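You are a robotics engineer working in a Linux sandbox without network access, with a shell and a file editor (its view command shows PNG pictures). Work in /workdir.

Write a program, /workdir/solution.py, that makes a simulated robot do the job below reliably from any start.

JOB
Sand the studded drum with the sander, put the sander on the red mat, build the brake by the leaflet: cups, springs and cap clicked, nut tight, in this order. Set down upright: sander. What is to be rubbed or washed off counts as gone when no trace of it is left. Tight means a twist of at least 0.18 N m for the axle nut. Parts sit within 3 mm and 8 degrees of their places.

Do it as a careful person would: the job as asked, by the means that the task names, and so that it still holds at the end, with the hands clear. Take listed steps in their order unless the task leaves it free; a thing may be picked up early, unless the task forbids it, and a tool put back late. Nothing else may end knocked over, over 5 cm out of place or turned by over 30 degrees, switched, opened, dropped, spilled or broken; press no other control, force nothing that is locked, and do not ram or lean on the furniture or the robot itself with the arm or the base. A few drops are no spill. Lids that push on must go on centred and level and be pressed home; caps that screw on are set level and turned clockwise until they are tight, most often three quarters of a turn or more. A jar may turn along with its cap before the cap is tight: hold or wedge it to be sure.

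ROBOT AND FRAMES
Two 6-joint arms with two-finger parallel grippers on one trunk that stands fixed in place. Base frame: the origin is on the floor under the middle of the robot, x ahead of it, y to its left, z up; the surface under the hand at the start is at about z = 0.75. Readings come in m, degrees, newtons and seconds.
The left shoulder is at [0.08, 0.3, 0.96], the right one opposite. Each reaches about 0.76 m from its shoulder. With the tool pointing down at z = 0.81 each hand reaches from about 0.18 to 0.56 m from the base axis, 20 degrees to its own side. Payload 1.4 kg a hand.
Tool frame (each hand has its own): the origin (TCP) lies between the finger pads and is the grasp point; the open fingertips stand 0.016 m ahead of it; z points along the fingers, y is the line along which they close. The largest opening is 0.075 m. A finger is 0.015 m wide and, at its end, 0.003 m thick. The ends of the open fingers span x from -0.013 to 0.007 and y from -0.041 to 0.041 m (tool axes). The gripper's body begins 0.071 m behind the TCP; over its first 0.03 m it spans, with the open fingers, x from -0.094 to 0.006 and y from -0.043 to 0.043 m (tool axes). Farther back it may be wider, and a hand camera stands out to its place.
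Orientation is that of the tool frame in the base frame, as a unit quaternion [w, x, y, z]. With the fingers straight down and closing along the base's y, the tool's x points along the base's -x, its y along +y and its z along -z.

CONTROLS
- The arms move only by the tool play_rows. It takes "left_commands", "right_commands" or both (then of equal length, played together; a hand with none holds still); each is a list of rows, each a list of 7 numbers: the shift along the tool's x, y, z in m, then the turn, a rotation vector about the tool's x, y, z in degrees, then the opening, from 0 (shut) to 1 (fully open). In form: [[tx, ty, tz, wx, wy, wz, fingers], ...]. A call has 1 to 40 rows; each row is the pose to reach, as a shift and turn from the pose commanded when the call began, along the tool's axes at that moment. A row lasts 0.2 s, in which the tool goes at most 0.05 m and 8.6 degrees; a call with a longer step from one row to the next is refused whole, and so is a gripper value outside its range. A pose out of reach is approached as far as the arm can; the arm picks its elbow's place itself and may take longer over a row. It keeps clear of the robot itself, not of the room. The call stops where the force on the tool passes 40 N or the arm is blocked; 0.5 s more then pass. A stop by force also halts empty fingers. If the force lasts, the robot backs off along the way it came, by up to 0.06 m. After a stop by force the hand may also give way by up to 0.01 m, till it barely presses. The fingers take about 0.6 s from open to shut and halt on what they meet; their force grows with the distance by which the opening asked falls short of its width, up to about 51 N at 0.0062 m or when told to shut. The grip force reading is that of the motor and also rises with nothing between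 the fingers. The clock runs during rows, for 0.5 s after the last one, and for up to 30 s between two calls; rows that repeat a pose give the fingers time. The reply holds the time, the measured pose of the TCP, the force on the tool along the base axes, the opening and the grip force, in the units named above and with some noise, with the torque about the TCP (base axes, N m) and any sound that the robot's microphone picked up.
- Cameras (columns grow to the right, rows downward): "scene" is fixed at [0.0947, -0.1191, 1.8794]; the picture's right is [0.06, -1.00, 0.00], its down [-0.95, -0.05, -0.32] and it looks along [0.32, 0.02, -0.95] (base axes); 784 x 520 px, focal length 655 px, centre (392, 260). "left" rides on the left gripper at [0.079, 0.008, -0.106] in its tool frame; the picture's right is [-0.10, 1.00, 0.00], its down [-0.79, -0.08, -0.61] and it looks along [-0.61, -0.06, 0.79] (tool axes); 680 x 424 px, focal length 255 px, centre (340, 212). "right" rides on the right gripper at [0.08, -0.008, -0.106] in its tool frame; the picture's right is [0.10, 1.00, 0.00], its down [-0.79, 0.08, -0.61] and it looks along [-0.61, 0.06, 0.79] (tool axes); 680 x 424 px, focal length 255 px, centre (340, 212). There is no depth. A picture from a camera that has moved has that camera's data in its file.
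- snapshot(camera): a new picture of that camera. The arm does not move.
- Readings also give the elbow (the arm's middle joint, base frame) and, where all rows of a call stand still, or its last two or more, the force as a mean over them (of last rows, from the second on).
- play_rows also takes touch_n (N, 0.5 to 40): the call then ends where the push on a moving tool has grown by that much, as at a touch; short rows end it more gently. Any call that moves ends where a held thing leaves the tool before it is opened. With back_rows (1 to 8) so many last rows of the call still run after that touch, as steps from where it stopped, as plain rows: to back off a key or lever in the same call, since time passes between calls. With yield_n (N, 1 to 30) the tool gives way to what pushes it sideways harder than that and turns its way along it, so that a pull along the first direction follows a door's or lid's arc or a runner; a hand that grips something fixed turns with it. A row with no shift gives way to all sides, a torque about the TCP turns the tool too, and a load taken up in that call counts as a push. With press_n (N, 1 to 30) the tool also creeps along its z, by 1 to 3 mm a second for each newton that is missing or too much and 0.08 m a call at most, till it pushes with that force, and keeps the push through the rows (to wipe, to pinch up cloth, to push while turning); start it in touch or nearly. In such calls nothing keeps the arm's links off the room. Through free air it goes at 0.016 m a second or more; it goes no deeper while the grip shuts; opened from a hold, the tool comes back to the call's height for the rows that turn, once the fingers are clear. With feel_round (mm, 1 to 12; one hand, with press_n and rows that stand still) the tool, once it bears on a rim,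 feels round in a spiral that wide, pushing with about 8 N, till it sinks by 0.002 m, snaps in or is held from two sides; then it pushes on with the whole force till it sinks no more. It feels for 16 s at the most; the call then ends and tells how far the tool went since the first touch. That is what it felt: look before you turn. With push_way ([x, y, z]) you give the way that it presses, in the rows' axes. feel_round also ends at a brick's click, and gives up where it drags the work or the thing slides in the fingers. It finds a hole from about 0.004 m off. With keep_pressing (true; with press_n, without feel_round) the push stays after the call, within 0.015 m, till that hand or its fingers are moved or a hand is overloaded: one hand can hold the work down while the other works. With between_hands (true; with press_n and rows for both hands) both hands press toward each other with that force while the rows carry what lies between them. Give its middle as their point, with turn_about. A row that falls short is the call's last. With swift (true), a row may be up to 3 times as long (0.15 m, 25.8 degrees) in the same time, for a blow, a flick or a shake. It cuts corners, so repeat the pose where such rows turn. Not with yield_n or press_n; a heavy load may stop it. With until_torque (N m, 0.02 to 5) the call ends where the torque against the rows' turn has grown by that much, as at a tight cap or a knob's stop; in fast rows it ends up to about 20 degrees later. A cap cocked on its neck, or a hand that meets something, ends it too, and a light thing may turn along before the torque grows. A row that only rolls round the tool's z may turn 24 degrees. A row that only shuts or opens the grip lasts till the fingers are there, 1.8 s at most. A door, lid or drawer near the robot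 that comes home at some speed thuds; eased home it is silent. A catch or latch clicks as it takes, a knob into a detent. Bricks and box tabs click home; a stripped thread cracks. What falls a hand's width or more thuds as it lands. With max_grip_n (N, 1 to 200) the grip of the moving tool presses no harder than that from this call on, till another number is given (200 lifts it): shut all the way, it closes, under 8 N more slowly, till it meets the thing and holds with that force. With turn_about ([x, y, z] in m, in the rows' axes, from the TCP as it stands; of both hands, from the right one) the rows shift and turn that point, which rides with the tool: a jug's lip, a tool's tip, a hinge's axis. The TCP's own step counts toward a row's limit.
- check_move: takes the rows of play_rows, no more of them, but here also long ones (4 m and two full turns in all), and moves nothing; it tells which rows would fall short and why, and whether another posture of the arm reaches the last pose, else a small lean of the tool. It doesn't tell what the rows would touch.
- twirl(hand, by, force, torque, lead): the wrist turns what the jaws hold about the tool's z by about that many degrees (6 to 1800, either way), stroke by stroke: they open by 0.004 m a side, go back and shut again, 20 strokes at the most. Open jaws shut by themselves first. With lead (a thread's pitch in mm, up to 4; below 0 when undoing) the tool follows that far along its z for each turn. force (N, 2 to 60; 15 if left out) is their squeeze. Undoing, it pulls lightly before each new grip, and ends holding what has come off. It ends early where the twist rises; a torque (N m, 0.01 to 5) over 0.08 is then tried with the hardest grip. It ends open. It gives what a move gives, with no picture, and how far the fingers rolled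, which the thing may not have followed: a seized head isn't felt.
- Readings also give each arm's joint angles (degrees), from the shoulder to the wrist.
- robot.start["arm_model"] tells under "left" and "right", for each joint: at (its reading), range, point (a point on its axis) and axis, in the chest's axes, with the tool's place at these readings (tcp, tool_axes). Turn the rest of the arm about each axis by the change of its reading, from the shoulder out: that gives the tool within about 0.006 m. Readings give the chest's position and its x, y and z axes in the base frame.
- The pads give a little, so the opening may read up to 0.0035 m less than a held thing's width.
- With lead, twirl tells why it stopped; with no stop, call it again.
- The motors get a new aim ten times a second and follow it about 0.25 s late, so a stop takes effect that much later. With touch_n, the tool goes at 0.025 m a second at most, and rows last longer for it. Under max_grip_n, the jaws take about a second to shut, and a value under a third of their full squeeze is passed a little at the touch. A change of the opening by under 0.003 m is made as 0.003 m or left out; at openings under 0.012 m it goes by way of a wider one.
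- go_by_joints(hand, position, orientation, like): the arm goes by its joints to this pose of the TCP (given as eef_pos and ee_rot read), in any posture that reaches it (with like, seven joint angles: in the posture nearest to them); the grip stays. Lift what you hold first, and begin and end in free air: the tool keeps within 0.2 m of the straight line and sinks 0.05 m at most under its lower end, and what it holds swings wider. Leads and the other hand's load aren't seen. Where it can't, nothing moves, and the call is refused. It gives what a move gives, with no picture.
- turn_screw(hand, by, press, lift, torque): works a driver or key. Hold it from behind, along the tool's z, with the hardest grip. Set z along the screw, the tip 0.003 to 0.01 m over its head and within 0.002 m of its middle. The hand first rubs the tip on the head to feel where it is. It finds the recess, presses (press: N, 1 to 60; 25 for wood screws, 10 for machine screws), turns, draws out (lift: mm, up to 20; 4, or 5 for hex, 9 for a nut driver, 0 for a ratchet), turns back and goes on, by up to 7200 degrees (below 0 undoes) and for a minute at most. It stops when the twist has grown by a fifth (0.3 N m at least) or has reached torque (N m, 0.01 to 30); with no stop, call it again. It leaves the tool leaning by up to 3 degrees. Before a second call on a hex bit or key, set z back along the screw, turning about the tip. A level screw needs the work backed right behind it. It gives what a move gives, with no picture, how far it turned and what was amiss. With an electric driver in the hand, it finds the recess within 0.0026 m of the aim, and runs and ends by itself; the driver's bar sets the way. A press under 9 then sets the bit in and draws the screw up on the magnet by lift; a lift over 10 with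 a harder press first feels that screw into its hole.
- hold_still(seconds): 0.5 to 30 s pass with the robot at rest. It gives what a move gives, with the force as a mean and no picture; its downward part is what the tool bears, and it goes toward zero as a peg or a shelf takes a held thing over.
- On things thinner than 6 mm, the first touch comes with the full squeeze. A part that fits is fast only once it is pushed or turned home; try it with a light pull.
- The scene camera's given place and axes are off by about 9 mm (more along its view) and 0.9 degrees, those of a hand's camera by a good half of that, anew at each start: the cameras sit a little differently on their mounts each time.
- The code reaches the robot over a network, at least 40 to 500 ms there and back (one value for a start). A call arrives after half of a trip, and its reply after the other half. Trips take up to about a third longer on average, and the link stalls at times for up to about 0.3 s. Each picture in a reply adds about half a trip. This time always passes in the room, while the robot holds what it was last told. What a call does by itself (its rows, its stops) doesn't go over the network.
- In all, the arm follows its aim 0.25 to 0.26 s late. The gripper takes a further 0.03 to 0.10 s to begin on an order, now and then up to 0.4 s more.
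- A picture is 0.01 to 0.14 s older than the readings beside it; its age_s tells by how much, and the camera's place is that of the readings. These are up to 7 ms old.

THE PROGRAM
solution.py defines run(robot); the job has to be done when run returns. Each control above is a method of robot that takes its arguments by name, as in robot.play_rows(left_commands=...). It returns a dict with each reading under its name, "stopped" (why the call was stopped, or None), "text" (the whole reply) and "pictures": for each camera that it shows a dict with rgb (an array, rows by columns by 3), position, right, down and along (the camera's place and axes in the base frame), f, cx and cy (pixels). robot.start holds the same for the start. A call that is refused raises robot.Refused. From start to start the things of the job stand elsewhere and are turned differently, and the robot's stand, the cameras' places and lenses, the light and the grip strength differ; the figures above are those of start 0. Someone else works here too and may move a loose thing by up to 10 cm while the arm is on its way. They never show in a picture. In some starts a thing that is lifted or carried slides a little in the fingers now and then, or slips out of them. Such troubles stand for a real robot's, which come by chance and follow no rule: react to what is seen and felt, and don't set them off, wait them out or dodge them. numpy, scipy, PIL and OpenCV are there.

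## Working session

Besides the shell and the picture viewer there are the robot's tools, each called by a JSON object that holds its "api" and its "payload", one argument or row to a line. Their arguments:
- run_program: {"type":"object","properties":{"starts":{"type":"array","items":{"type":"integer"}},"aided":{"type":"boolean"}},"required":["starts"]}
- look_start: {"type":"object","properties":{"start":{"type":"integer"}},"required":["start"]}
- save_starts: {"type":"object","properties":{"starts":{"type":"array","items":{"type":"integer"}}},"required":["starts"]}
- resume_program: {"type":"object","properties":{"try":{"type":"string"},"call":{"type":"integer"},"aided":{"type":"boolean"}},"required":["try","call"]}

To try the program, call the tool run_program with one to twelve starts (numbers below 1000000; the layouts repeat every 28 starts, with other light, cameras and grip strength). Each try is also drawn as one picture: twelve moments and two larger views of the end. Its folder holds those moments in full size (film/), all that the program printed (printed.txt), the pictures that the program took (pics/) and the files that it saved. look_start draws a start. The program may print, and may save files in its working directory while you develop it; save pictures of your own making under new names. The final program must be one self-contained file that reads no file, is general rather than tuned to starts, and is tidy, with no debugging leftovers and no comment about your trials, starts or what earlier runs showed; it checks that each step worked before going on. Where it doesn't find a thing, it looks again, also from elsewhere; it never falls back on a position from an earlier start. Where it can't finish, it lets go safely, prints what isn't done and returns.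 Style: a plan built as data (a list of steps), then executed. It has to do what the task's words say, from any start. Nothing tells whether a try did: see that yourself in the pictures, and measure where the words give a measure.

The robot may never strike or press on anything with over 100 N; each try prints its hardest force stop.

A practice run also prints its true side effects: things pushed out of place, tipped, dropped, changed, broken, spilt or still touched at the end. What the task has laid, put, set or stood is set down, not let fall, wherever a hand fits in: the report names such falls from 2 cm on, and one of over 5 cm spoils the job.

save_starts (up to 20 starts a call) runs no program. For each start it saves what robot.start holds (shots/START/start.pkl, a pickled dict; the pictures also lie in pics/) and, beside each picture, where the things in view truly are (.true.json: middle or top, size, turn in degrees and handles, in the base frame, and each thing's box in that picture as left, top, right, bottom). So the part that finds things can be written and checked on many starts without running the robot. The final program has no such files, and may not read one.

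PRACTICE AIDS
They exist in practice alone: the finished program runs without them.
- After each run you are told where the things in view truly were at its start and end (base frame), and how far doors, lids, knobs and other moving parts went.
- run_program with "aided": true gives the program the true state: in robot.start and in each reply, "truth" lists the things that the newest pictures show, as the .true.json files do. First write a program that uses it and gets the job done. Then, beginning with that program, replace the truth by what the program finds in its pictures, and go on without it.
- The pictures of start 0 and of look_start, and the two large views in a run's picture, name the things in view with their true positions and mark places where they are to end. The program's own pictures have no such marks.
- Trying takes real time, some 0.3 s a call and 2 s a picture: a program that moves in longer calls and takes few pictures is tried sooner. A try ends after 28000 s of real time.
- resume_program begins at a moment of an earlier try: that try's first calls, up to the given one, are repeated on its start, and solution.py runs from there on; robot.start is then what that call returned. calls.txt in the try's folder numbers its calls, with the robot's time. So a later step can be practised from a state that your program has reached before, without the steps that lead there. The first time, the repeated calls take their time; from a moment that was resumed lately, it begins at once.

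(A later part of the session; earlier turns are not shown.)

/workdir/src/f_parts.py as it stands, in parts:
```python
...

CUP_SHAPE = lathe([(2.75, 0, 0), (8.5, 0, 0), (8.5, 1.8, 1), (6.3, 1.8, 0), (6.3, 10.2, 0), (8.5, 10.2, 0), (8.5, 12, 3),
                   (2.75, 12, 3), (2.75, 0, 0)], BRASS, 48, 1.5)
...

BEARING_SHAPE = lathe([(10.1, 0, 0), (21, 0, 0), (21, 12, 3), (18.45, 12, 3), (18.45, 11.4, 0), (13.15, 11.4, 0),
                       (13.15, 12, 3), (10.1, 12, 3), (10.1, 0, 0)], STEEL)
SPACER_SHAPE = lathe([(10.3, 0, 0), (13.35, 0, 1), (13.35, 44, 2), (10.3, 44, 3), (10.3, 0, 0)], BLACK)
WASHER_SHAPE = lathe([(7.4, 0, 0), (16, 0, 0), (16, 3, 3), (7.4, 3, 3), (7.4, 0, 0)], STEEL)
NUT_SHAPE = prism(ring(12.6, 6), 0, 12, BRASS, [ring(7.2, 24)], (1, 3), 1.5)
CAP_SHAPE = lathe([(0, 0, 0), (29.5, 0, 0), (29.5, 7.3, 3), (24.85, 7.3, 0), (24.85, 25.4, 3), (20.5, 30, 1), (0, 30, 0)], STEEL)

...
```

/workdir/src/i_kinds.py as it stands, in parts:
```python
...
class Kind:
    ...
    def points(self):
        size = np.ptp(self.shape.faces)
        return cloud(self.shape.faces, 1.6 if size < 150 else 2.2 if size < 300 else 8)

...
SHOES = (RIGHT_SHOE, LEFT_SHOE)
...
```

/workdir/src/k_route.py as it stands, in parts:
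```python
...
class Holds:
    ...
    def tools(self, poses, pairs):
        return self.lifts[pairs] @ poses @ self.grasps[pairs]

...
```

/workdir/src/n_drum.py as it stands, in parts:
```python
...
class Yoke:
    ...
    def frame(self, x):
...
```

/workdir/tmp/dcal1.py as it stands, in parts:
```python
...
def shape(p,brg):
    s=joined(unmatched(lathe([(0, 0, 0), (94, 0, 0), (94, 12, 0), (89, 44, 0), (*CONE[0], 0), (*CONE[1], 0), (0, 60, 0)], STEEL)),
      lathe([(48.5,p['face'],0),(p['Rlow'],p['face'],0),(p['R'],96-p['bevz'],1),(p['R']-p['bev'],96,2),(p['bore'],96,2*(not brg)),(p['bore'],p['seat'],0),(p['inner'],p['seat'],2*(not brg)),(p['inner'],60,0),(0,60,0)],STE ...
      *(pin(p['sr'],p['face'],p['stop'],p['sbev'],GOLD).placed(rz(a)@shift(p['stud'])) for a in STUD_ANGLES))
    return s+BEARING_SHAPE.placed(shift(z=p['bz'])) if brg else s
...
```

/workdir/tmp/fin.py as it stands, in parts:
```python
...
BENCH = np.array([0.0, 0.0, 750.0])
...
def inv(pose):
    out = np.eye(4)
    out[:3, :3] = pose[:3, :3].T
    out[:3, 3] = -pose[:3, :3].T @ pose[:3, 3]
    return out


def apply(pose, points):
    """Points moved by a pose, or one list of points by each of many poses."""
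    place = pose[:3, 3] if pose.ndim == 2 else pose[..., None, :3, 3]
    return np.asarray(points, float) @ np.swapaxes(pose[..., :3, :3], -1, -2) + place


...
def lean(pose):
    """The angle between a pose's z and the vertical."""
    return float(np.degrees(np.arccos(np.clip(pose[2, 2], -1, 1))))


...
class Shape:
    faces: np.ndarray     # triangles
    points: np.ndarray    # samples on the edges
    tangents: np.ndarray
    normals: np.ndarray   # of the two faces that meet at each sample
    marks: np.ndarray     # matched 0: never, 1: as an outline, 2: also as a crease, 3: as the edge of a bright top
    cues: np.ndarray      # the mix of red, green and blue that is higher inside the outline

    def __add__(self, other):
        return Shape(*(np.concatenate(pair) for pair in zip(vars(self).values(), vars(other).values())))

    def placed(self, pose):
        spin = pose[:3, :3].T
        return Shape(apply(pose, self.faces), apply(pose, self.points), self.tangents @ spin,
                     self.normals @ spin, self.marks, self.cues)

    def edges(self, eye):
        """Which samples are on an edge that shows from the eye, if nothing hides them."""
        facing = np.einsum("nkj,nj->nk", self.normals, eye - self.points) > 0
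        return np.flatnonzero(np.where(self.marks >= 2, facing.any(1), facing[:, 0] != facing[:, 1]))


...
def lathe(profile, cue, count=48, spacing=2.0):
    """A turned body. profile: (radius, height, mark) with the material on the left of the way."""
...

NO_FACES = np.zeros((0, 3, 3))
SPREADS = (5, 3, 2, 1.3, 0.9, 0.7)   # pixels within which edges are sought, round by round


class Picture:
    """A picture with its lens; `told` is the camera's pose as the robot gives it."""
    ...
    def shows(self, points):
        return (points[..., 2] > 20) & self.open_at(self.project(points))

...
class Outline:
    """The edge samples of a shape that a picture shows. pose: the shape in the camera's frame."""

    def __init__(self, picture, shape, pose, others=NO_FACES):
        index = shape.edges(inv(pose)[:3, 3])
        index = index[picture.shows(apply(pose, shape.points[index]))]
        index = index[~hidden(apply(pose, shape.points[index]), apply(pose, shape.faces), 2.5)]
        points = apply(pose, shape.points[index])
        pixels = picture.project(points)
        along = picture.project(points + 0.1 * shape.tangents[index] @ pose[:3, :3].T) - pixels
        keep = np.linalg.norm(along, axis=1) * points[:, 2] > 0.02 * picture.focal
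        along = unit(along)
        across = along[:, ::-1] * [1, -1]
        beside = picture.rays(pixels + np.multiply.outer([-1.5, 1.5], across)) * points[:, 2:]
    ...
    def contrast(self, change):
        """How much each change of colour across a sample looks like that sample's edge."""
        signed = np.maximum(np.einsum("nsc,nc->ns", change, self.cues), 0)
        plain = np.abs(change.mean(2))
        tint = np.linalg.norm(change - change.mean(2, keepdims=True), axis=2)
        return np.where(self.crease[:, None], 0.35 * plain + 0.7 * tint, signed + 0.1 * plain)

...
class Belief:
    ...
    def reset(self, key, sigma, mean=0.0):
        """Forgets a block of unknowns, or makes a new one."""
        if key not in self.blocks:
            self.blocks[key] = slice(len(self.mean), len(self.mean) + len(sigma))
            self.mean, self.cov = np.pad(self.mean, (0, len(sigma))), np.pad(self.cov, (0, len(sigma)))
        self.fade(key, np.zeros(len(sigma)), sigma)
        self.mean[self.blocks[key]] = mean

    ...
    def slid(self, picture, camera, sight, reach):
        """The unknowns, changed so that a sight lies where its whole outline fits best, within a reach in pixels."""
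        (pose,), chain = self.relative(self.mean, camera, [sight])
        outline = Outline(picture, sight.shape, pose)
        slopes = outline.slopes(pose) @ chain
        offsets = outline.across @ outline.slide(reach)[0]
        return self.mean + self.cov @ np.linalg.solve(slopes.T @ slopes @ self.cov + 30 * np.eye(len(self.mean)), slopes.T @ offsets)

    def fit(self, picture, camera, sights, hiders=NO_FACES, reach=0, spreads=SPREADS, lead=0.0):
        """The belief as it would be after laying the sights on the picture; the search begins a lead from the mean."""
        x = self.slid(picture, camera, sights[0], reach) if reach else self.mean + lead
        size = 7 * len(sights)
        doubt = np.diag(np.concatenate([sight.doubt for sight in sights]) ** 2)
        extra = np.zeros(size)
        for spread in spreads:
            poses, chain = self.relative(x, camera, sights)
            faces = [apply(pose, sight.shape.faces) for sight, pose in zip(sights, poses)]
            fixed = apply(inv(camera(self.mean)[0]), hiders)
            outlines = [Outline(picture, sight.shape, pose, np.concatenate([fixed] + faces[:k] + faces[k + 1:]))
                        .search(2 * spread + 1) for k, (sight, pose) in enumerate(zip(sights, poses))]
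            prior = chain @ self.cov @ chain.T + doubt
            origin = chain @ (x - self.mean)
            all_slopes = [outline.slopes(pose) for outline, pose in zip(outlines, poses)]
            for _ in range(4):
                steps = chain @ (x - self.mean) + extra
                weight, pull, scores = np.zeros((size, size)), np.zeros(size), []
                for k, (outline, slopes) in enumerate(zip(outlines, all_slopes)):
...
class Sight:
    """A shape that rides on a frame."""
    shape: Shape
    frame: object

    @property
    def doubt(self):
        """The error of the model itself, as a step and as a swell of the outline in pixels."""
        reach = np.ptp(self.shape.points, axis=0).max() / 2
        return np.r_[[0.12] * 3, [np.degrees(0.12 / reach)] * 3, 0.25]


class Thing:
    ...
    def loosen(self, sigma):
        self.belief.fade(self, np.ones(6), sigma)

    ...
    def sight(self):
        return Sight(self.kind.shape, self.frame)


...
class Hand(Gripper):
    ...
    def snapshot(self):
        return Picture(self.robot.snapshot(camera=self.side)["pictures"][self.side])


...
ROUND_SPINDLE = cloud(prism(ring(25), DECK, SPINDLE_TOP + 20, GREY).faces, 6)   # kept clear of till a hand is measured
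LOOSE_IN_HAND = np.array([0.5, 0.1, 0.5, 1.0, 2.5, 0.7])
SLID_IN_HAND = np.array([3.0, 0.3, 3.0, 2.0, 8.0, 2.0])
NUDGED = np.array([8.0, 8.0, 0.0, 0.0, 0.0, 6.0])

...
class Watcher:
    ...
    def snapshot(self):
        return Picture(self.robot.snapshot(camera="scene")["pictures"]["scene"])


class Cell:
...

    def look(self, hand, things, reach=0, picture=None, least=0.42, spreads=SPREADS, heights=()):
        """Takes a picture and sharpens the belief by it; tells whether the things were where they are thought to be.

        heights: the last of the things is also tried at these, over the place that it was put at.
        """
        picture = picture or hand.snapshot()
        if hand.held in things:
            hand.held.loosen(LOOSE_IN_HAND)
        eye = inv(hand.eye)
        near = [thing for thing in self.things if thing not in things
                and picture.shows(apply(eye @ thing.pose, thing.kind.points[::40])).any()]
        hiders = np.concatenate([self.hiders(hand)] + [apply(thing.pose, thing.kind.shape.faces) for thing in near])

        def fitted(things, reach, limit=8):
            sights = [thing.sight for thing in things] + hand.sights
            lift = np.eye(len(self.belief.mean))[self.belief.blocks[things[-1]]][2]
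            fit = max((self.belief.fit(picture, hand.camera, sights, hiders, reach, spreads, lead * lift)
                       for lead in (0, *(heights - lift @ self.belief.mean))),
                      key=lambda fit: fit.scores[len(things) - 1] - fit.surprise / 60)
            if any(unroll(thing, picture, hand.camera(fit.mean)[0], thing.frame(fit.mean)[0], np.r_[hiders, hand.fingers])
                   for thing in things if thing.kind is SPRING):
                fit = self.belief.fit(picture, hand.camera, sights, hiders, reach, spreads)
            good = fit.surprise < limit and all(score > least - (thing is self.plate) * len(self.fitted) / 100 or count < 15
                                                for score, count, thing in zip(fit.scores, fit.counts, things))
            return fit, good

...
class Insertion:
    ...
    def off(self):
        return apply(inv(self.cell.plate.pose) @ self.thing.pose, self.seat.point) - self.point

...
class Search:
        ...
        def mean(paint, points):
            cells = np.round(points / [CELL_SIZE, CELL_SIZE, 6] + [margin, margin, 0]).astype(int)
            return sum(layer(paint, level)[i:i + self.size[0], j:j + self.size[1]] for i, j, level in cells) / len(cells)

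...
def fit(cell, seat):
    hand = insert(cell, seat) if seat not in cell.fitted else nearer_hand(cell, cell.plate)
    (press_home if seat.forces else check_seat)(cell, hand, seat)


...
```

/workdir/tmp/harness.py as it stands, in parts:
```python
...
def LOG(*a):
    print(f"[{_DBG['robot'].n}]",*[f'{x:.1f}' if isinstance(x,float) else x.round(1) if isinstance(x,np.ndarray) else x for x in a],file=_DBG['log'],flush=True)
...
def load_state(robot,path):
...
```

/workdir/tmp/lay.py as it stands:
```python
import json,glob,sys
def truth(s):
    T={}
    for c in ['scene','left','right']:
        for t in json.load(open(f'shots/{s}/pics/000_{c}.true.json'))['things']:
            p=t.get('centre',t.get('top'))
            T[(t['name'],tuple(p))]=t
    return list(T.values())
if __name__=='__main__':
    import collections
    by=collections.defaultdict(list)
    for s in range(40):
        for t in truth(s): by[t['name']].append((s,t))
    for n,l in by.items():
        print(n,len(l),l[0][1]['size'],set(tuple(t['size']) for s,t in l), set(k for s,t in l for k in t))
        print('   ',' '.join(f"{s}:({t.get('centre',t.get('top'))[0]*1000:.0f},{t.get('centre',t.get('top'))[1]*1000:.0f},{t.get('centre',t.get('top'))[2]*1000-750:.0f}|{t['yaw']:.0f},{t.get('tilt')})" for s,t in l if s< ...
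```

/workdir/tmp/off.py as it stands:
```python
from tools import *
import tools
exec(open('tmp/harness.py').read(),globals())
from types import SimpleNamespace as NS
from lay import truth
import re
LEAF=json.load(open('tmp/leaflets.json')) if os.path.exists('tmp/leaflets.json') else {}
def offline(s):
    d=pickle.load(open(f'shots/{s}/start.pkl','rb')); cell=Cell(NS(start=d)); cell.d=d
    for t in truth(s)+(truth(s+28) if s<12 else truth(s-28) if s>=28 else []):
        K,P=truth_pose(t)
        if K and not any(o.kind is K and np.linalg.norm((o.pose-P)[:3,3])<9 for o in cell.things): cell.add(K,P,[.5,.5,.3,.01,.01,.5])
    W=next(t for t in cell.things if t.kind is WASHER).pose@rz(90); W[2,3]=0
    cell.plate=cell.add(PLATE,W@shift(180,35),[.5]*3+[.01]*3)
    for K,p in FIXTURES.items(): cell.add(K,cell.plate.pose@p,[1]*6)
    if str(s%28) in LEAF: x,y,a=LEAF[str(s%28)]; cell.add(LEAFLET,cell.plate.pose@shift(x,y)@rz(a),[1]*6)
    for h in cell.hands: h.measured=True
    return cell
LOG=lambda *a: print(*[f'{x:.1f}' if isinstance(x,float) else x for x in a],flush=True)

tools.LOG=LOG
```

```bash
cd /workdir; grep -n "Outline(\|\.edges(" src/*.py tmp/harness.py | cut -c1-170; tmp/e <<'E'
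sub('b_shape','''3: as the edge of a bright top
''','''3: as the edge of a bright top,
                          # 4: as an outline, but only when it is clear of its shadow
''')
sub('b_shape','''    def edges(self, eye):''','''    def edges(self, eye, aloft=False):''')
sub('b_shape','''        return np.flatnonzero(np.where(self.marks >= 2, facing.any(1), facing[:, 0] != facing[:, 1]))''',
'''        shown = np.where(np.isin(self.marks, (2, 3)), facing.any(1), facing[:, 0] != facing[:, 1])
        return np.flatnonzero(shown & (aloft | (self.marks < 4)))''')
sub('c_fit','''    """The edge samples of a shape that a picture shows. pose: the shape in the camera's frame."""

    def __init__(self, picture, shape, pose, others=NO_FACES):
        index = shape.edges(inv(pose)[:3, 3])
''','''    """The edge samples of a sight that a picture shows. pose: its shape in the camera's frame."""

    def __init__(self, picture, sight, pose, others=NO_FACES):
        shape, self.aloft = sight.shape, sight.aloft
        index = shape.edges(inv(pose)[:3, 3], sight.aloft)
''')
sub('c_fit','''        return np.where(self.crease[:, None], 0.35 * plain + 0.7 * tint, signed + 0.1 * plain)''',
'''        either = 0.35 * plain + 0.7 * tint
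        return np.where(self.crease[:, None], either, np.maximum(signed + 0.1 * plain, self.aloft * EXP[0] * either))''')
sub('c_fit','''NO_FACES = np.zeros((0, 3, 3))
''','''NO_FACES = np.zeros((0, 3, 3))
EXP = [1.0, True]
''')
sub('e_belief','Outline(picture, sight.shape, pose)','Outline(picture, sight, pose)')
sub('e_belief','Outline(picture, sight.shape, pose, np','Outline(picture, sight, pose, np')
sub('e_belief','''    frame: object

''','''    frame: object
    aloft: bool = False   # in a hand, with anything at all behind it

''')
sub('e_belief','''        return Sight(self.kind.shape, self.frame)''','''        return Sight(self.kind.shape, self.frame, EXP[1] and getattr(self.holder, "held", None) is self)''')
sub('f_parts','BEARING_SHAPE = lathe([(10.1, 0, 0), (21, 0, 0)','BEARING_SHAPE = lathe([(10.1, 0, 0), (21, 0, 4)')
sub('f_parts','WASHER_SHAPE = lathe([(7.4, 0, 0), (16, 0, 0)','WASHER_SHAPE = lathe([(7.4, 0, 0), (16, 0, 4)')
sub('f_parts','CAP_SHAPE = lathe([(0, 0, 0), (29.5, 0, 0)','CAP_SHAPE = lathe([(0, 0, 0), (29.5, 0, 4)')
sub('f_parts','CUP_SHAPE = lathe([(2.75, 0, 0), (8.5, 0, 0)','CUP_SHAPE = lathe([(2.75, 0, 0), (8.5, 0, 4)')
E
cat > tmp/he.py <<'E'
from off import *
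import off,tools
def cases(pat='*',kinds=None):
    for f in sorted(glob.glob(f'tmp/held/{pat}.pkl'),key=lambda f:(f.rsplit('_',1)[0],int(f.rsplit('_',1)[1][:-4]))):
        try: cell=off.load_state(None,f)
        except Exception as e: continue
        c=cell.case; h=cell.hands[c['side']=='right']
        if kinds and h.held.kind.name not in kinds: continue
        pic=Picture({**c['pic'],'rgb':cv2.imdecode(c['png'],1)}); th=h.held; things=[cell.things[k] for k in c['things']]
        mid=apply(th.pose,th.kind.middle)
        T=[t for t in c['truth'] or [] if 'centre' in t and th.kind.name.split()[-1] in t['name']]
        T=min(T,key=lambda t:np.linalg.norm(np.array(t['centre'])*1000-BENCH-mid)) if T else None
        eye=inv(h.eye)
        near=[t for t in cell.things if t not in things and pic.shows(apply(eye@t.pose,t.kind.points[::40])).any()]
        hiders=np.concatenate([cell.hiders(h)]+[apply(t.pose,t.kind.shape.faces) for t in near])
        yield NS(name=f"{c['run'][1:3]}_{c['run'][9:]}_{c['n']}",cell=cell,hand=h,pic=pic,th=th,things=things,T=T,hiders=hiders,k=things.index(th),B=cell.belief,file=f)
E
cat > tmp/t83.py <<'E'
from he import *
import collections
R=collections.defaultdict(list)
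for c in cases(sys.argv[1],sys.argv[2].split(',')):
    B,th=c.B,c.th; B.reset(th,[1.5,.6,1.5,2,2,1.5]); row=[]
    for e in ((0,False),(0,True),(.6,True),(1,True)):
        tools.EXP[:]=e
        f=B.fit(c.pic,c.hand.camera,[t.sight for t in c.things]+c.hand.sights,c.hiders); x=f.mean[B.blocks[th]]; P=th.frame(f.mean)[0]
        dz=apply(P,th.kind.middle)[2]-(c.T['centre'][2]*1000-750) if c.T else np.nan; dt=abs(lean(P)-c.T['tilt']) if c.T else np.nan
        row.append((f.scores[c.k],f.surprise,dz,dt,*x[[0,2,4]]))
    if f.counts[c.k]>20: R[th.kind.name].append(row)
    if len(sys.argv)>3: print(c.name,th.kind.name,*['| %.2f s%.0f dz%.1f dt%.0f (%.1f %.1f %.0f)'%r for r in row])
for k,v in R.items():
    v=np.array(v); print(k,len(v))
    for j in range(v.shape[1]): print('   score',np.percentile(v[:,j,0],[10,50,90]),'dz',np.nanpercentile(v[:,j,2],[10,50,90]),'dt',np.nanpercentile(v[:,j,3],[50,75,90]),'sd x,z,tilt',v[:,j,4:].std(0))
E
OMP_NUM_THREADS=1 python tmp/t83.py '*' 'bearing,cap,washer,nut,spacer,cup,wheel cylinder'
```

```text
src/c_fit.py:69:        index = shape.edges(inv(pose)[:3, 3])
src/e_belief.py:43:        outline = Outline(picture, sight.shape, pose)
src/e_belief.py:58:            outlines = [Outline(picture, sight.shape, pose, np.concatenate([fixed] + faces[:k] + faces[k + 1:]))
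tmp/harness.py:33:        P=apply(p,s.points[s.edges(inv(p)[:3,3])]); P=P[P[:,2]>10]; px.append(pic.project(P[~hidden(P,faces,2.5)]))
wheel cylinder 64
   score [0.3  0.61 0.69] dz [-4.1   0.03  2.27] dt [0.88 2.16 4.55] sd x,z,tilt [1.44 1.66 1.71]
   score [0.3  0.61 0.69] dz [-4.1   0.03  2.27] dt [0.88 2.16 4.55] sd x,z,tilt [1.44 1.66 1.71]
   score [0.33 0.67 0.74] dz [-4.04  0.05  2.09] dt [0.85 1.73 4.88] sd x,z,tilt [1.49 1.64 1.33]
   score [0.34 0.69 0.76] dz [-3.8   0.02  2.18] dt [0.73 1.49 4.19] sd x,z,tilt [1.51 1.57 1.21]
cup 46
   score [0.33 0.65 0.79] dz [-2.12  0.16  3.23] dt [0.87 1.55 1.95] sd x,z,tilt [0.81 1.85 1.31]
   score [0.32 0.64 0.75] dz [-1.97  0.03  3.26] dt [0.95 1.62 2.51] sd x,z,tilt [0.75 1.64 1.71]
   score [0.35 0.67 0.79] dz [-1.06  0.15  3.18] dt [0.75 1.   2.05] sd x,z,tilt [0.6  1.41 1.46]
   score [0.39 0.71 0.8 ] dz [-1.19  0.22  3.02] dt [0.98 1.44 1.96] sd x,z,tilt [0.7  1.31 1.58]
bearing 57
   score [0.31 0.71 0.8 ] dz [-1.17  0.19  2.59] dt [0.76 3.5  6.47] sd x,z,tilt [1.47 1.6  3.19]
   score [0.31 0.66 0.79] dz [-1.01  0.08  2.55] dt [0.76 3.03 7.82] sd x,z,tilt [1.65 1.5  3.49]
   score [0.36 0.72 0.8 ] dz [-0.92  0.14  2.12] dt [0.77 2.78 8.23] sd x,z,tilt [1.66 1.48 3.57]
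   score [0.38 0.74 0.8 ] dz [-0.86  0.13  2.21] dt [0.79 4.68 8.47] sd x,z,tilt [1.58 1.4  3.8 ]
spacer 31
   score [0.15 0.6  0.79] dz [-1.6   0.35  2.87] dt [0.7  1.88 3.09] sd x,z,tilt [1.79 1.96 1.47]
   score [0.15 0.6  0.79] dz [-1.6   0.35  2.87] dt [0.7  1.88 3.09] sd x,z,tilt [1.79 1.96 1.47]
   score [0.16 0.61 0.8 ] dz [-1.39  0.73  2.92] dt [0.61 1.53 3.56] sd x,z,tilt [1.76 1.77 1.55]
   score [0.2  0.62 0.8 ] dz [-1.33  0.82  2.7 ] dt [0.68 1.66 3.16] sd x,z,tilt [1.8  1.52 1.81]
washer 20
   score [0.27 0.5  0.69] dz [-1.18  0.15  2.79] dt [1.18 1.99 4.83] sd x,z,tilt [0.68 1.42 2.36]
   score [0.27 0.45 0.67] dz [-1.03  0.02  2.85] dt [0.87 2.14 5.07] sd x,z,tilt [0.78 1.39 1.95]
   score [0.31 0.63 0.73] dz [-0.98  0.11  2.59] dt [0.89 1.99 2.75] sd x,z,tilt [0.83 1.34 1.95]
   score [0.37 0.66 0.74] dz [-1.32 -0.3   1.65] dt [2.12 2.82 5.59] sd x,z,tilt [0.76 1.63 2.97]
nut 18
   score [0.21 0.5  0.64] dz [-0.69  0.41  2.38] dt [0.69 1.16 1.66] sd x,z,tilt [0.66 1.53 1.42]
   score [0.21 0.5  0.64] dz [-0.69  0.41  2.38] dt [0.69 1.16 1.66] sd x,z,tilt [0.66 1.53 1.42]
   score [0.24 0.61 0.74] dz [-0.96  0.6   2.56] dt [0.34 0.76 1.61] sd x,z,tilt [0.66 1.7  0.86]
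   score [0.28 0.64 0.77] dz [-0.93  0.49  2.96] dt [0.6  0.78 1.08] sd x,z,tilt [0.78 1.77 0.92]
cap 13
   score [0.14 0.28 0.52] dz [-1.58  0.73  2.77] dt [1.11 2.59 3.08] sd x,z,tilt [0.95 1.72 1.54]
   score [0.17 0.28 0.49] dz [-0.9   0.85  1.75] dt [0.75 2.04 5.33] sd x,z,tilt [1.61 1.53 1.78]
   score [0.21 0.58 0.68] dz [-0.57  0.62  1.41] dt [0.75 2.92 3.94] sd x,z,tilt [0.92 1.14 1.39]
   score [0.23 0.64 0.74] dz [-0.48  0.54  1.24] dt [0.71 3.18 3.97] sd x,z,tilt [0.85 1.21 2.05]
```

```bash
cd /workdir; OMP_NUM_THREADS=1 python tmp/t83.py '*' 'bearing,cap' v | awk '{print $1,$2,$3,$4,$5,$6,$7,$8,$9,$10,$19,$20,$21,$22,$23,$24,$25,$26}' | head -90
```

```text
67_30_630 bearing | 0.80 s5 dz2.9 dt1 (-3.9 2.0 -1) | 0.80 s5 dz2.9 dt1 (-3.9 2.0 -1)
67_30_632 bearing | 0.81 s10 dz-0.8 dt0 (-4.0 1.8 -0) | 0.81 s10 dz-0.8 dt0 (-4.0 1.8 -0)
67_30_635 bearing | 0.81 s15 dz0.1 dt0 (-3.8 2.3 -0) | 0.81 s15 dz0.1 dt0 (-3.8 2.3 -0)
67_30_663 bearing | 0.81 s10 dz-0.6 dt1 (-3.9 1.8 -0) | 0.81 s10 dz-0.6 dt0 (-3.9 1.8 -0)
67_32_575 bearing | 0.31 s2 dz0.7 dt1 (-0.5 -0.1 -1) | 0.41 s4 dz1.0 dt1 (1.5 0.1 0)
67_32_577 bearing | 0.35 s4 dz-1.0 dt5 (-0.1 -1.3 4) | 0.42 s5 dz-0.9 dt5 (1.0 -1.1 5)
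67_32_583 bearing | 0.30 s11 dz1.7 dt2 (0.3 -1.2 3) | 0.40 s11 dz1.7 dt2 (2.8 -1.3 3)
67_32_601 bearing | 0.23 s2 dz-2.9 dt1 (-1.2 -1.5 1) | 0.29 s4 dz-1.6 dt1 (2.7 -0.3 1)
67_32_934 bearing | 0.44 s8 dz-2.4 dt13 (-1.2 -3.2 14) | 0.52 s8 dz-2.9 dt15 (0.6 -3.7 16)
67_32_936 bearing | 0.39 s7 dz-2.1 dt6 (0.1 -1.7 6) | 0.45 s7 dz-2.3 dt7 (1.6 -1.8 7)
67_32_939 bearing | 0.28 s4 dz-1.4 dt3 (-0.2 -0.1 3) | 0.34 s4 dz-1.0 dt1 (0.2 0.4 2)
67_32_944 bearing | 0.34 s5 dz-0.8 dt3 (-0.6 -0.7 3) | 0.41 s6 dz0.1 dt7 (-0.9 0.2 6)
67_32_1234 cap | 0.14 s2 dz-15.4 dt0 (-0.9 -1.2 -0) | 0.21 s1 dz-14.4 dt1 (-0.1 -0.1 -1)
67_32_1236 cap | 0.24 s6 dz-1.3 dt3 (-0.5 -3.5 3) | 0.30 s6 dz-0.3 dt4 (-1.4 -2.6 4)
67_32_1240 cap | 0.26 s4 dz-1.2 dt2 (-0.9 -1.7 -1) | 0.32 s4 dz-0.6 dt1 (-1.9 -1.4 1)
67_33_491 bearing | 0.42 s4 dz4.0 dt4 (0.4 4.8 -0) | 0.44 s4 dz4.0 dt4 (0.2 4.8 2)
67_33_493 bearing | 0.43 s5 dz4.0 dt6 (0.8 3.9 7) | 0.32 s6 dz3.0 dt8 (-2.1 3.1 -2)
67_33_497 bearing | 0.36 s5 dz2.7 dt8 (0.1 2.8 4) | 0.40 s5 dz2.7 dt8 (0.4 2.8 6)
67_33_517 bearing | 0.39 s9 dz-1.6 dt13 (0.5 0.6 10) | 0.44 s9 dz-1.5 dt13 (1.0 0.7 10)
67_33_827 bearing | 0.37 s4 dz2.1 dt7 (0.6 2.9 7) | 0.52 s5 dz1.8 dt8 (0.2 2.6 8)
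67_33_829 bearing | 0.43 s6 dz0.6 dt4 (0.1 3.2 4) | 0.47 s6 dz0.4 dt3 (-0.2 3.1 3)
67_33_834 bearing | 0.38 s7 dz0.9 dt3 (-0.3 3.1 3) | 0.49 s7 dz0.3 dt2 (-1.4 2.7 2)
67_33_839 bearing | 0.37 s6 dz0.5 dt2 (-0.4 3.4 2) | 0.46 s6 dz0.4 dt1 (-2.2 3.5 0)
67_33_1176 cap | 0.20 s1 dz-1.6 dt1 (-0.4 -1.7 0) | 0.27 s2 dz1.4 dt4 (-0.3 1.3 1)
67_33_1178 cap | 0.15 s3 dz2.0 dt3 (1.7 1.9 1) | 0.13 s3 dz1.1 dt3 (-1.0 1.3 -1)
67_33_1183 cap | 0.13 s2 dz-1.0 dt0 (-0.5 -0.4 1) | 0.21 s4 dz1.0 dt4 (1.8 1.5 2)
67_35_686 bearing | 0.83 s8 dz0.1 dt0 (-0.7 -2.6 0) | 0.83 s8 dz0.1 dt0 (-0.7 -2.6 0)
67_35_688 bearing | 0.83 s16 dz1.3 dt5 (-0.8 -2.3 -1) | 0.83 s16 dz1.3 dt5 (-0.8 -2.3 -1)
67_38_722 bearing | 0.33 s5 dz-0.4 dt11 (-0.2 -0.5 10) | 0.37 s6 dz-0.0 dt12 (0.4 -0.1 11)
67_38_724 bearing | 0.29 s4 dz4.1 dt0 (-1.3 2.8 0) | 0.35 s4 dz2.4 dt3 (-1.2 1.1 1)
67_38_727 bearing | 0.38 s3 dz-1.6 dt6 (-0.0 -1.3 3) | 0.39 s5 dz-1.3 dt9 (0.4 -0.8 8)
67_38_748 bearing | 0.37 s5 dz0.8 dt5 (-0.3 0.2 5) | 0.40 s5 dz1.3 dt7 (-0.5 0.7 7)
67_38_1041 bearing | 0.25 s3 dz2.5 dt2 (2.1 1.8 2) | 0.27 s3 dz2.0 dt2 (1.8 1.2 2)
67_38_1043 bearing | 0.32 s4 dz3.3 dt0 (2.1 2.2 2) | 0.34 s5 dz2.5 dt0 (3.0 1.3 2)
67_38_1047 bearing | 0.32 s3 dz2.3 dt1 (2.1 2.6 1) | 0.37 s4 dz1.6 dt1 (2.0 1.8 3)
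67_38_1051 bearing | 0.34 s3 dz1.3 dt1 (2.0 1.6 3) | 0.37 s3 dz0.7 dt1 (2.5 0.9 3)
67_40_467 bearing | 0.59 s4 dz0.5 dt1 (-0.6 -0.9 2) | 0.74 s6 dz0.3 dt1 (1.0 -1.2 1)
67_40_469 bearing | 0.74 s8 dz-0.6 dt0 (1.3 -1.0 0) | 0.76 s8 dz-0.7 dt0 (1.7 -1.1 0)
67_40_473 bearing | 0.73 s12 dz0.5 dt1 (0.6 -1.0 0) | 0.75 s12 dz0.3 dt1 (1.4 -1.1 0)
67_40_487 bearing | 0.58 s10 dz-0.5 dt4 (-0.1 -1.2 3) | 0.64 s10 dz-0.4 dt4 (-0.8 -1.1 3)
67_43_481 bearing | 0.56 s3 dz1.0 dt1 (-0.3 -0.3 1) | 0.64 s3 dz0.7 dt1 (1.0 -0.6 1)
67_43_483 bearing | 0.52 s5 dz-0.0 dt3 (0.1 -0.1 4) | 0.64 s5 dz-0.3 dt1 (1.2 -0.3 1)
67_43_489 bearing | 0.55 s5 dz0.6 dt2 (-0.0 -0.1 3) | 0.68 s5 dz0.5 dt0 (0.9 -0.2 0)
67_43_507 bearing | 0.61 s6 dz0.2 dt0 (-0.1 0.3 4) | 0.70 s6 dz0.2 dt0 (-0.2 0.3 4)
67_43_797 bearing | 0.41 s6 dz2.1 dt7 (0.6 2.9 3) | 0.51 s7 dz0.6 dt11 (1.0 1.5 11)
67_43_799 bearing | 0.50 s8 dz-2.2 dt10 (0.9 1.2 10) | 0.76 s8 dz1.0 dt0 (1.5 4.4 1)
67_43_802 bearing | 0.75 s10 dz1.3 dt0 (1.3 4.4 -0) | 0.77 s10 dz1.3 dt0 (1.2 4.4 -0)
67_43_811 bearing | 0.54 s10 dz1.1 dt4 (1.0 4.2 3) | 0.73 s11 dz1.4 dt0 (1.0 4.6 1)
67_43_1125 cap | 0.59 s6 dz4.1 dt1 (0.4 2.1 0) | 0.64 s6 dz4.1 dt1 (0.5 2.1 0)
67_43_1127 cap | 0.49 s8 dz2.3 dt0 (-0.2 2.4 1) | 0.60 s8 dz2.1 dt1 (0.2 2.2 0)
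67_43_1132 cap | 0.42 s11 dz3.6 dt2 (-2.8 3.7 1) | 0.67 s11 dz2.1 dt0 (0.2 2.2 0)
69_56_518 bearing | 0.80 s2 dz1.0 dt0 (1.8 0.8 -0) | 0.79 s2 dz1.0 dt0 (1.9 0.7 -0)
69_56_520 bearing | 0.76 s3 dz0.2 dt0 (2.0 0.6 -0) | 0.79 s3 dz0.1 dt0 (2.2 0.5 -0)
69_56_526 bearing | 0.76 s3 dz-0.4 dt1 (1.9 0.7 -0) | 0.79 s3 dz-0.4 dt1 (2.1 0.6 -0)
69_56_541 bearing | 0.77 s2 dz-0.5 dt1 (1.6 0.7 0) | 0.79 s2 dz-0.6 dt1 (1.9 0.6 -0)
69_56_884 bearing | 0.63 s5 dz-0.2 dt9 (0.1 -0.7 10) | 0.68 s5 dz-0.4 dt9 (0.1 -0.9 9)
69_56_886 bearing | 0.74 s2 dz0.2 dt1 (0.5 0.7 0) | 0.77 s2 dz0.2 dt1 (0.4 0.7 1)
69_56_890 bearing | 0.76 s3 dz-0.1 dt1 (0.5 0.7 0) | 0.79 s2 dz-0.1 dt1 (0.3 0.7 1)
69_56_896 bearing | 0.74 s3 dz-0.2 dt1 (0.5 0.7 0) | 0.78 s3 dz-0.2 dt1 (0.3 0.7 0)
69_56_1189 cap | 0.43 s1 dz1.5 dt1 (0.7 0.9 1) | 0.61 s1 dz1.6 dt0 (0.5 1.0 0)
69_56_1191 cap | 0.38 s5 dz0.7 dt1 (0.4 1.7 -1) | 0.65 s5 dz0.2 dt0 (0.5 1.1 0)
69_56_1196 cap | 0.48 s5 dz0.2 dt0 (1.8 0.6 -0) | 0.68 s5 dz0.6 dt0 (0.5 1.0 0)
69_57_908 bearing | 0.79 s1 dz0.1 dt0 (0.9 -0.5 0) | 0.79 s2 dz-0.1 dt0 (1.4 -0.6 0)
69_57_910 bearing | 0.77 s3 dz-0.7 dt1 (1.0 -0.5 0) | 0.77 s3 dz-0.7 dt1 (1.1 -0.5 0)
69_57_915 bearing | 0.74 s4 dz0.3 dt0 (0.6 -0.4 0) | 0.75 s4 dz0.2 dt0 (0.8 -0.4 0)
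69_57_931 bearing | 0.76 s2 dz-0.6 dt0 (0.8 -0.1 -0) | 0.78 s2 dz-0.7 dt0 (1.0 -0.2 -0)
69_57_1216 bearing | 0.79 s1 dz0.0 dt0 (1.7 0.5 -0) | 0.77 s2 dz-0.1 dt0 (2.0 0.4 -0)
69_57_1218 bearing | 0.76 s3 dz0.7 dt0 (1.7 0.5 -0) | 0.77 s3 dz0.6 dt0 (2.1 0.3 -0)
69_57_1223 bearing | 0.75 s4 dz0.9 dt1 (1.7 0.4 -1) | 0.78 s4 dz0.8 dt1 (2.0 0.3 -1)
69_57_1231 bearing | 0.76 s2 dz0.4 dt0 (1.8 0.4 1) | 0.78 s2 dz0.5 dt0 (1.8 0.5 1)
69_57_1549 cap | 0.55 s1 dz1.0 dt1 (-0.5 0.2 -1) | 0.71 s1 dz1.0 dt1 (-0.3 0.2 -2)
69_62_521 bearing | 0.60 s2 dz1.1 dt1 (0.7 0.2 1) | 0.66 s2 dz1.1 dt1 (0.9 0.2 1)
69_62_523 bearing | 0.62 s2 dz0.3 dt3 (-0.5 0.3 3) | 0.69 s2 dz0.2 dt2 (0.4 0.1 2)
69_62_529 bearing | 0.57 s2 dz0.1 dt4 (0.3 0.4 3) | 0.70 s1 dz-0.0 dt1 (0.5 0.2 1)
69_64_494 bearing | 0.79 s1 dz-0.2 dt0 (0.8 0.2 -0) | 0.79 s1 dz-0.3 dt0 (1.3 0.0 -0)
69_64_496 bearing | 0.76 s2 dz-0.4 dt0 (0.9 0.2 -0) | 0.76 s2 dz-0.4 dt0 (1.0 0.2 -0)
69_64_502 bearing | 0.78 s2 dz-0.6 dt1 (1.0 0.2 -0) | 0.77 s2 dz-0.6 dt1 (1.0 0.2 -0)
69_64_518 bearing | 0.79 s2 dz-0.5 dt1 (0.5 0.4 -1) | 0.79 s2 dz-0.5 dt1 (0.7 0.4 -0)
69_64_926 bearing | 0.74 s1 dz0.3 dt1 (1.5 0.1 -0) | 0.74 s1 dz0.3 dt1 (1.4 0.1 0)
69_64_928 bearing | 0.76 s2 dz-0.2 dt1 (1.7 -0.2 0) | 0.76 s2 dz-0.3 dt0 (1.7 -0.2 0)
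69_64_932 bearing | 0.71 s4 dz0.5 dt1 (1.5 -0.1 0) | 0.72 s4 dz0.5 dt1 (1.5 -0.1 0)
69_64_936 bearing | 0.71 s3 dz0.4 dt0 (1.3 0.1 2) | 0.72 s3 dz0.3 dt0 (1.5 -0.0 2)
69_64_1225 cap | 0.53 s2 dz0.8 dt1 (-0.5 -0.6 1) | 0.59 s1 dz1.4 dt0 (-0.6 -0.0 0)
69_64_1227 cap | 0.28 s4 dz3.0 dt3 (-0.9 2.3 1) | 0.62 s2 dz0.5 dt0 (-0.6 -0.1 0)
69_64_1232 cap | 0.28 s3 dz3.1 dt3 (-1.3 2.3 4) | 0.58 s2 dz0.6 dt1 (-0.6 -0.1 0)
69_65_502 bearing | 0.78 s1 dz0.1 dt0 (1.1 -0.3 -0) | 0.79 s1 dz-0.0 dt0 (1.2 -0.3 -0)
69_65_504 bearing | 0.78 s2 dz-0.7 dt0 (1.1 -0.3 -0) | 0.79 s2 dz-0.7 dt0 (1.2 -0.3 -0)
69_65_510 bearing | 0.78 s1 dz-0.0 dt0 (0.9 -0.3 0) | 0.79 s1 dz-0.0 dt0 (1.1 -0.3 0)
69_65_529 bearing | 0.79 s2 dz-1.0 dt1 (0.8 -0.2 -0) | 0.80 s2 dz-1.0 dt1 (1.0 -0.3 -0)
69_65_808 bearing | 0.63 s2 dz1.8 dt1 (0.3 1.8 1) | 0.69 s2 dz1.8 dt0 (0.6 1.8 1)
```

```bash
cd /workdir; pkill -f "t82.py 06\[78\]"; rm -f tmp/held/06[78]_*; cat tmp/t82a.log | grep -c done; tmp/e <<'E'
sub('c_fit','''EXP = [1.0, True]
''','')
sub('c_fit','self.aloft * EXP[0] * either','self.aloft * either')
sub('e_belief','EXP[1] and ','')
sub('j_cell','''        picture = picture or hand.snapshot()
        if hand.held in things:
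            hand.held.loosen(LOOSE_IN_HAND)
        eye = inv(hand.eye)
''','''        picture, eye = picture or hand.snapshot(), inv(hand.eye)
''')
sub('j_cell','''
        def fitted(things, reach, limit=8):''','''        if hand.held in things:
            self.follow_slip(hand, picture, np.concatenate([hiders] + [apply(thing.pose, thing.kind.shape.faces)
                                                                      for thing in things if thing is not hand.held]))

        def fitted(things, reach, limit=8):''')
sub('j_cell','''    def look(self, hand, things, reach=0,''','''    def follow_slip(self, hand, picture, hiders):
        """A held thing may have slid or swung in the fingers; if so, it starts afresh from where its edges fit best."""
        belief, thing = self.belief, hand.held
        block, sights = belief.blocks[thing], [thing.sight, *hand.sights]
        thing.loosen(LOOSE_IN_HAND)
        unmoved, cov = belief.fit(picture, hand.camera, sights, hiders, 0, SPREADS[1:]), belief.cov.copy()
        if unmoved.scores[0] > 0.75 or unmoved.counts[0] < 15:
            return
        thing.loosen(SLID_IN_HAND)
        fits = [belief.fit(picture, hand.camera, sights, hiders, 0, SPREADS[2:], step @ np.eye(len(cov))[block])
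                for step in [-belief.mean[block], *SLIPS]]
        best, belief.cov = max(fits, key=lambda fit: fit.scores[0] - fit.surprise / 60), cov
        LOG("slip?", thing.kind.name, f"{unmoved.scores[0]:.2f} {best.scores[0]:.2f}", unmoved.mean[block], best.mean[block])
        if best.scores[0] > unmoved.scores[0] + 0.04:
            belief.reset(thing, 2 * LOOSE_IN_HAND, best.mean[block])

    def look(self, hand, things, reach=0,''')
sub('j_cell','''LOOSE_IN_HAND = np.array([0.5, 0.1, 0.5, 1.0, 2.5, 0.7])
SLID_IN_HAND = np.array([3.0, 0.3, 3.0, 2.0, 8.0, 2.0])
''','''LOOSE_IN_HAND = np.array([0.5, 0.15, 0.5, 1.0, 1.2, 0.7])
SLID_IN_HAND = np.array([3.0, 0.3, 3.0, 2.0, 8.0, 2.0])
SLIPS = np.array([(0, 0, drop, 0, swing, 0) for drop, swing in ((0, -8), (0, 8), (0, -16), (0, 16), (-3, 0), (3, 0), (-6, 0), (6, 0))])
''')
E
cat > tmp/t84.py <<'E'
from he import *
import collections,time
R=collections.defaultdict(list); tools.DEBUG=lambda cell,h,pic,things,fit,good: out.append((fit.scores[things.index(h.held)],fit.surprise,good))
tools.LOG=lambda *a: msg.append(a[2])
for c in cases(sys.argv[1],sys.argv[2].split(',')):
    B,th=c.B,c.th; out=[]; msg=[]; x0=B.mean[B.blocks[th]].copy(); t=time.process_time()
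    c.cell.look(c.hand,c.things,c.cell.case['reach'],c.pic); P=th.pose; x=B.mean[B.blocks[th]]
    tl=lean(P); tt=c.T['tilt'] if c.T else np.nan
    dz=apply(P,th.kind.middle)[2]-(c.T['centre'][2]*1000-750) if c.T else np.nan; dt=abs(tl-tt)
    R[th.kind.name].append((out[-1][0],dz,dt,time.process_time()-t,out[-1][2]))
    if dt>2.5 or abs(dz)>2.5 and th.kind not in SHOES or not out[-1][2] or len(sys.argv)>3: print(c.name,th.kind.name,'%.2f s%.0f %d'%out[-1],'dz%.1f L%.0f T%.0f'%(dz,tl,tt),x0[[0,2,3,4]].round(1),x[[0,2,3,4]].round(1),*msg,flush=True)
for k,v in R.items():
    v=np.array(v); print(k,len(v),'score',np.percentile(v[:,0],[10,50,90]),'dz',np.nanpercentile(v[:,1],[10,50,90]),'dt',np.nanpercentile(v[:,2],[50,75,90]),'cpu',v[:,3].mean().round(1),'good',v[:,4].mean().round(2))
E
OMP_NUM_THREADS=1 python tmp/t84.py '*' 'bearing,cap,washer,nut,spacer,cup,wheel cylinder,right shoe'
```

```text
10
69_56_198 wheel cylinder 0.73 s6 1 dz-2.8 L12 T3 [-2.5  1.5  1.2 -4.1] [-2.8 -2.1  2.3  8.3] 0.66 0.71
69_56_274 cup 0.75 s2 1 dz2.3 L4 T1 [0. 0. 0. 0.] [ 0.9  1.2 -1.   4.2] 0.74 0.77
69_56_285 cup 0.70 s6 1 dz-2.5 L1 T2 [-0.9  0.7 -0.4  2.7] [-1.1 -1.4 -0.1  2.9] 0.73 0.73
69_56_884 bearing 0.72 s3 1 dz-0.4 L10 T1 [0. 0. 0. 0.] [ 0.1 -1.   1.6  9.2]
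69_57_260 wheel cylinder 0.67 s3 1 dz0.7 L0 T6 [-1.8  1.8 -0.9 -6.2] [-2.5  1.2 -0.7 -6.2] 0.67 0.69
69_59_192 wheel cylinder 0.68 s2 1 dz2.3 L20 T16 [0. 0. 0. 0.] [ 0.3  1.5 -0.5 -2.2] 0.68 0.68
69_62_157 wheel cylinder 0.72 s2 1 dz2.7 L3 T1 [0. 0. 0. 0.] [-1.3  1.4 -0.2  2. ] 0.72 0.72
69_62_523 bearing 0.71 s3 1 dz0.1 L2 T5 [-0.4  0.1 -1.5  5.2] [-1.   0.2  0.   3.4] 0.71 0.72
69_64_153 wheel cylinder 0.72 s3 1 dz3.3 L20 T18 [0. 0. 0. 0.] [ 3.2  0.5  0.4 -0.7] 0.72 0.72
69_64_535 spacer 0.75 s2 1 dz3.0 L0 T1 [0. 0. 0. 0.] [-1.1  2.4  0.3 -0.4]
69_65_151 wheel cylinder 0.73 s4 1 dz3.3 L12 T9 [0. 0. 0. 0.] [ 2.  -0.7 -6.6  0.6] 0.73 0.75
69_65_237 wheel cylinder 0.71 s4 1 dz-1.4 L1 T5 [-0.2 -1.2 -0.2  4.2] [-0.1 -0.8 -0.7  3.3] 0.71 0.74
69_65_255 wheel cylinder 0.72 s6 1 dz-0.8 L0 T4 [-0.4 -1.3 -0.6  4.5] [-0.8 -0.7 -0.1  4. ] 0.72 0.74
69_65_815 bearing 0.71 s4 1 dz-0.1 L3 T6 [-0.2  1.6 -0.2  6.6] [-1.4  1.8 -0.   3.4] 0.71 0.72
69_65_820 bearing 0.70 s3 1 dz-0.3 L1 T5 [-0.3  1.4  0.6  6. ] [-1.6  2.  -0.1  4.9] 0.69 0.71
69_67_153 wheel cylinder 0.71 s1 1 dz-1.4 L6 T1 [0. 0. 0. 0.] [-0.9 -1.3 -0.3  6.3] 0.64 0.70
69_67_155 wheel cylinder 0.69 s3 1 dz-1.8 L7 T2 [-1.8  0.5  0.8 -0.1] [-1.4 -1.8 -1.6  5. ] 0.64 0.68
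69_67_161 wheel cylinder 0.69 s3 1 dz-3.9 L9 T0 [-2.  -0.3  0.1 -0.4] [-1.6 -2.8  1.4  8.8] 0.63 0.69
69_67_256 cup 0.69 s1 1 dz-1.3 L3 T0 [0. 0. 0. 0.] [ 0.3 -0.5 -0.3 -2.2] 0.69 0.71
69_67_531 spacer 0.74 s3 1 dz-3.0 L9 T1 [-1.5  1.5 -0.1  1.8] [ 4.7 -2.4  0.8 10.6] 0.69 0.74
69_72_183 wheel cylinder 0.71 s1 1 dz1.5 L9 T1 [0. 0. 0. 0.] [-1.1 -1.3  0.3  7.4] 0.67 0.71
69_76_150 wheel cylinder 0.73 s1 1 dz3.1 L2 T1 [0. 0. 0. 0.] [-0.1  1.1 -0.   0.3] 0.73 0.73
69_76_865 bearing 0.73 s2 1 dz0.0 L0 T3 [-0.8  0.4  0.   3.9] [-1.7  0.5  0.   3.2] 0.73 0.73
69_76_869 bearing 0.69 s4 1 dz-0.7 L4 T8 [-1.7  0.6 -0.   8.2] [-2.6  0.6 -0.   4.5] 0.69 0.71
69_76_873 bearing 0.69 s2 1 dz0.1 L0 T3 [-1.8  0.6  0.1  4.7] [-1.6  0.6  0.   4.2] 0.69 0.70
wheel cylinder 57 score [0.67 0.72 0.77] dz [-1.31  0.28  1.99] dt [1.27 1.89 4.19] cpu 0.4 good 1.0
right shoe 31 score [0.66 0.7  0.73] dz [-0.34  0.75  1.8 ] dt [0.33 0.5  0.65] cpu 0.7 good 1.0
cup 40 score [0.71 0.75 0.82] dz [-0.89  0.54  1.82] dt [1.   1.44 1.88] cpu 0.3 good 1.0
bearing 51 score [0.71 0.78 0.8 ] dz [-0.93 -0.11  0.53] dt [0.59 1.18 2.78] cpu 0.3 good 1.0
spacer 23 score [0.75 0.8  0.83] dz [-0.12  0.33  1.98] dt [0.44 0.69 1.18] cpu 0.3 good 1.0
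washer 17 score [0.68 0.71 0.77] dz [-0.76 -0.1   0.75] dt [0.63 0.72 1.56] cpu 0.5 good 1.0
nut 15 score [0.69 0.75 0.78] dz [-1.12 -0.19  0.65] dt [0.57 0.72 1.02] cpu 0.3 good 1.0
cap 17 score [0.61 0.65 0.74] dz [0.16 0.63 0.92] dt [0.44 0.51 0.65] cpu 0.6 good 1.0
```

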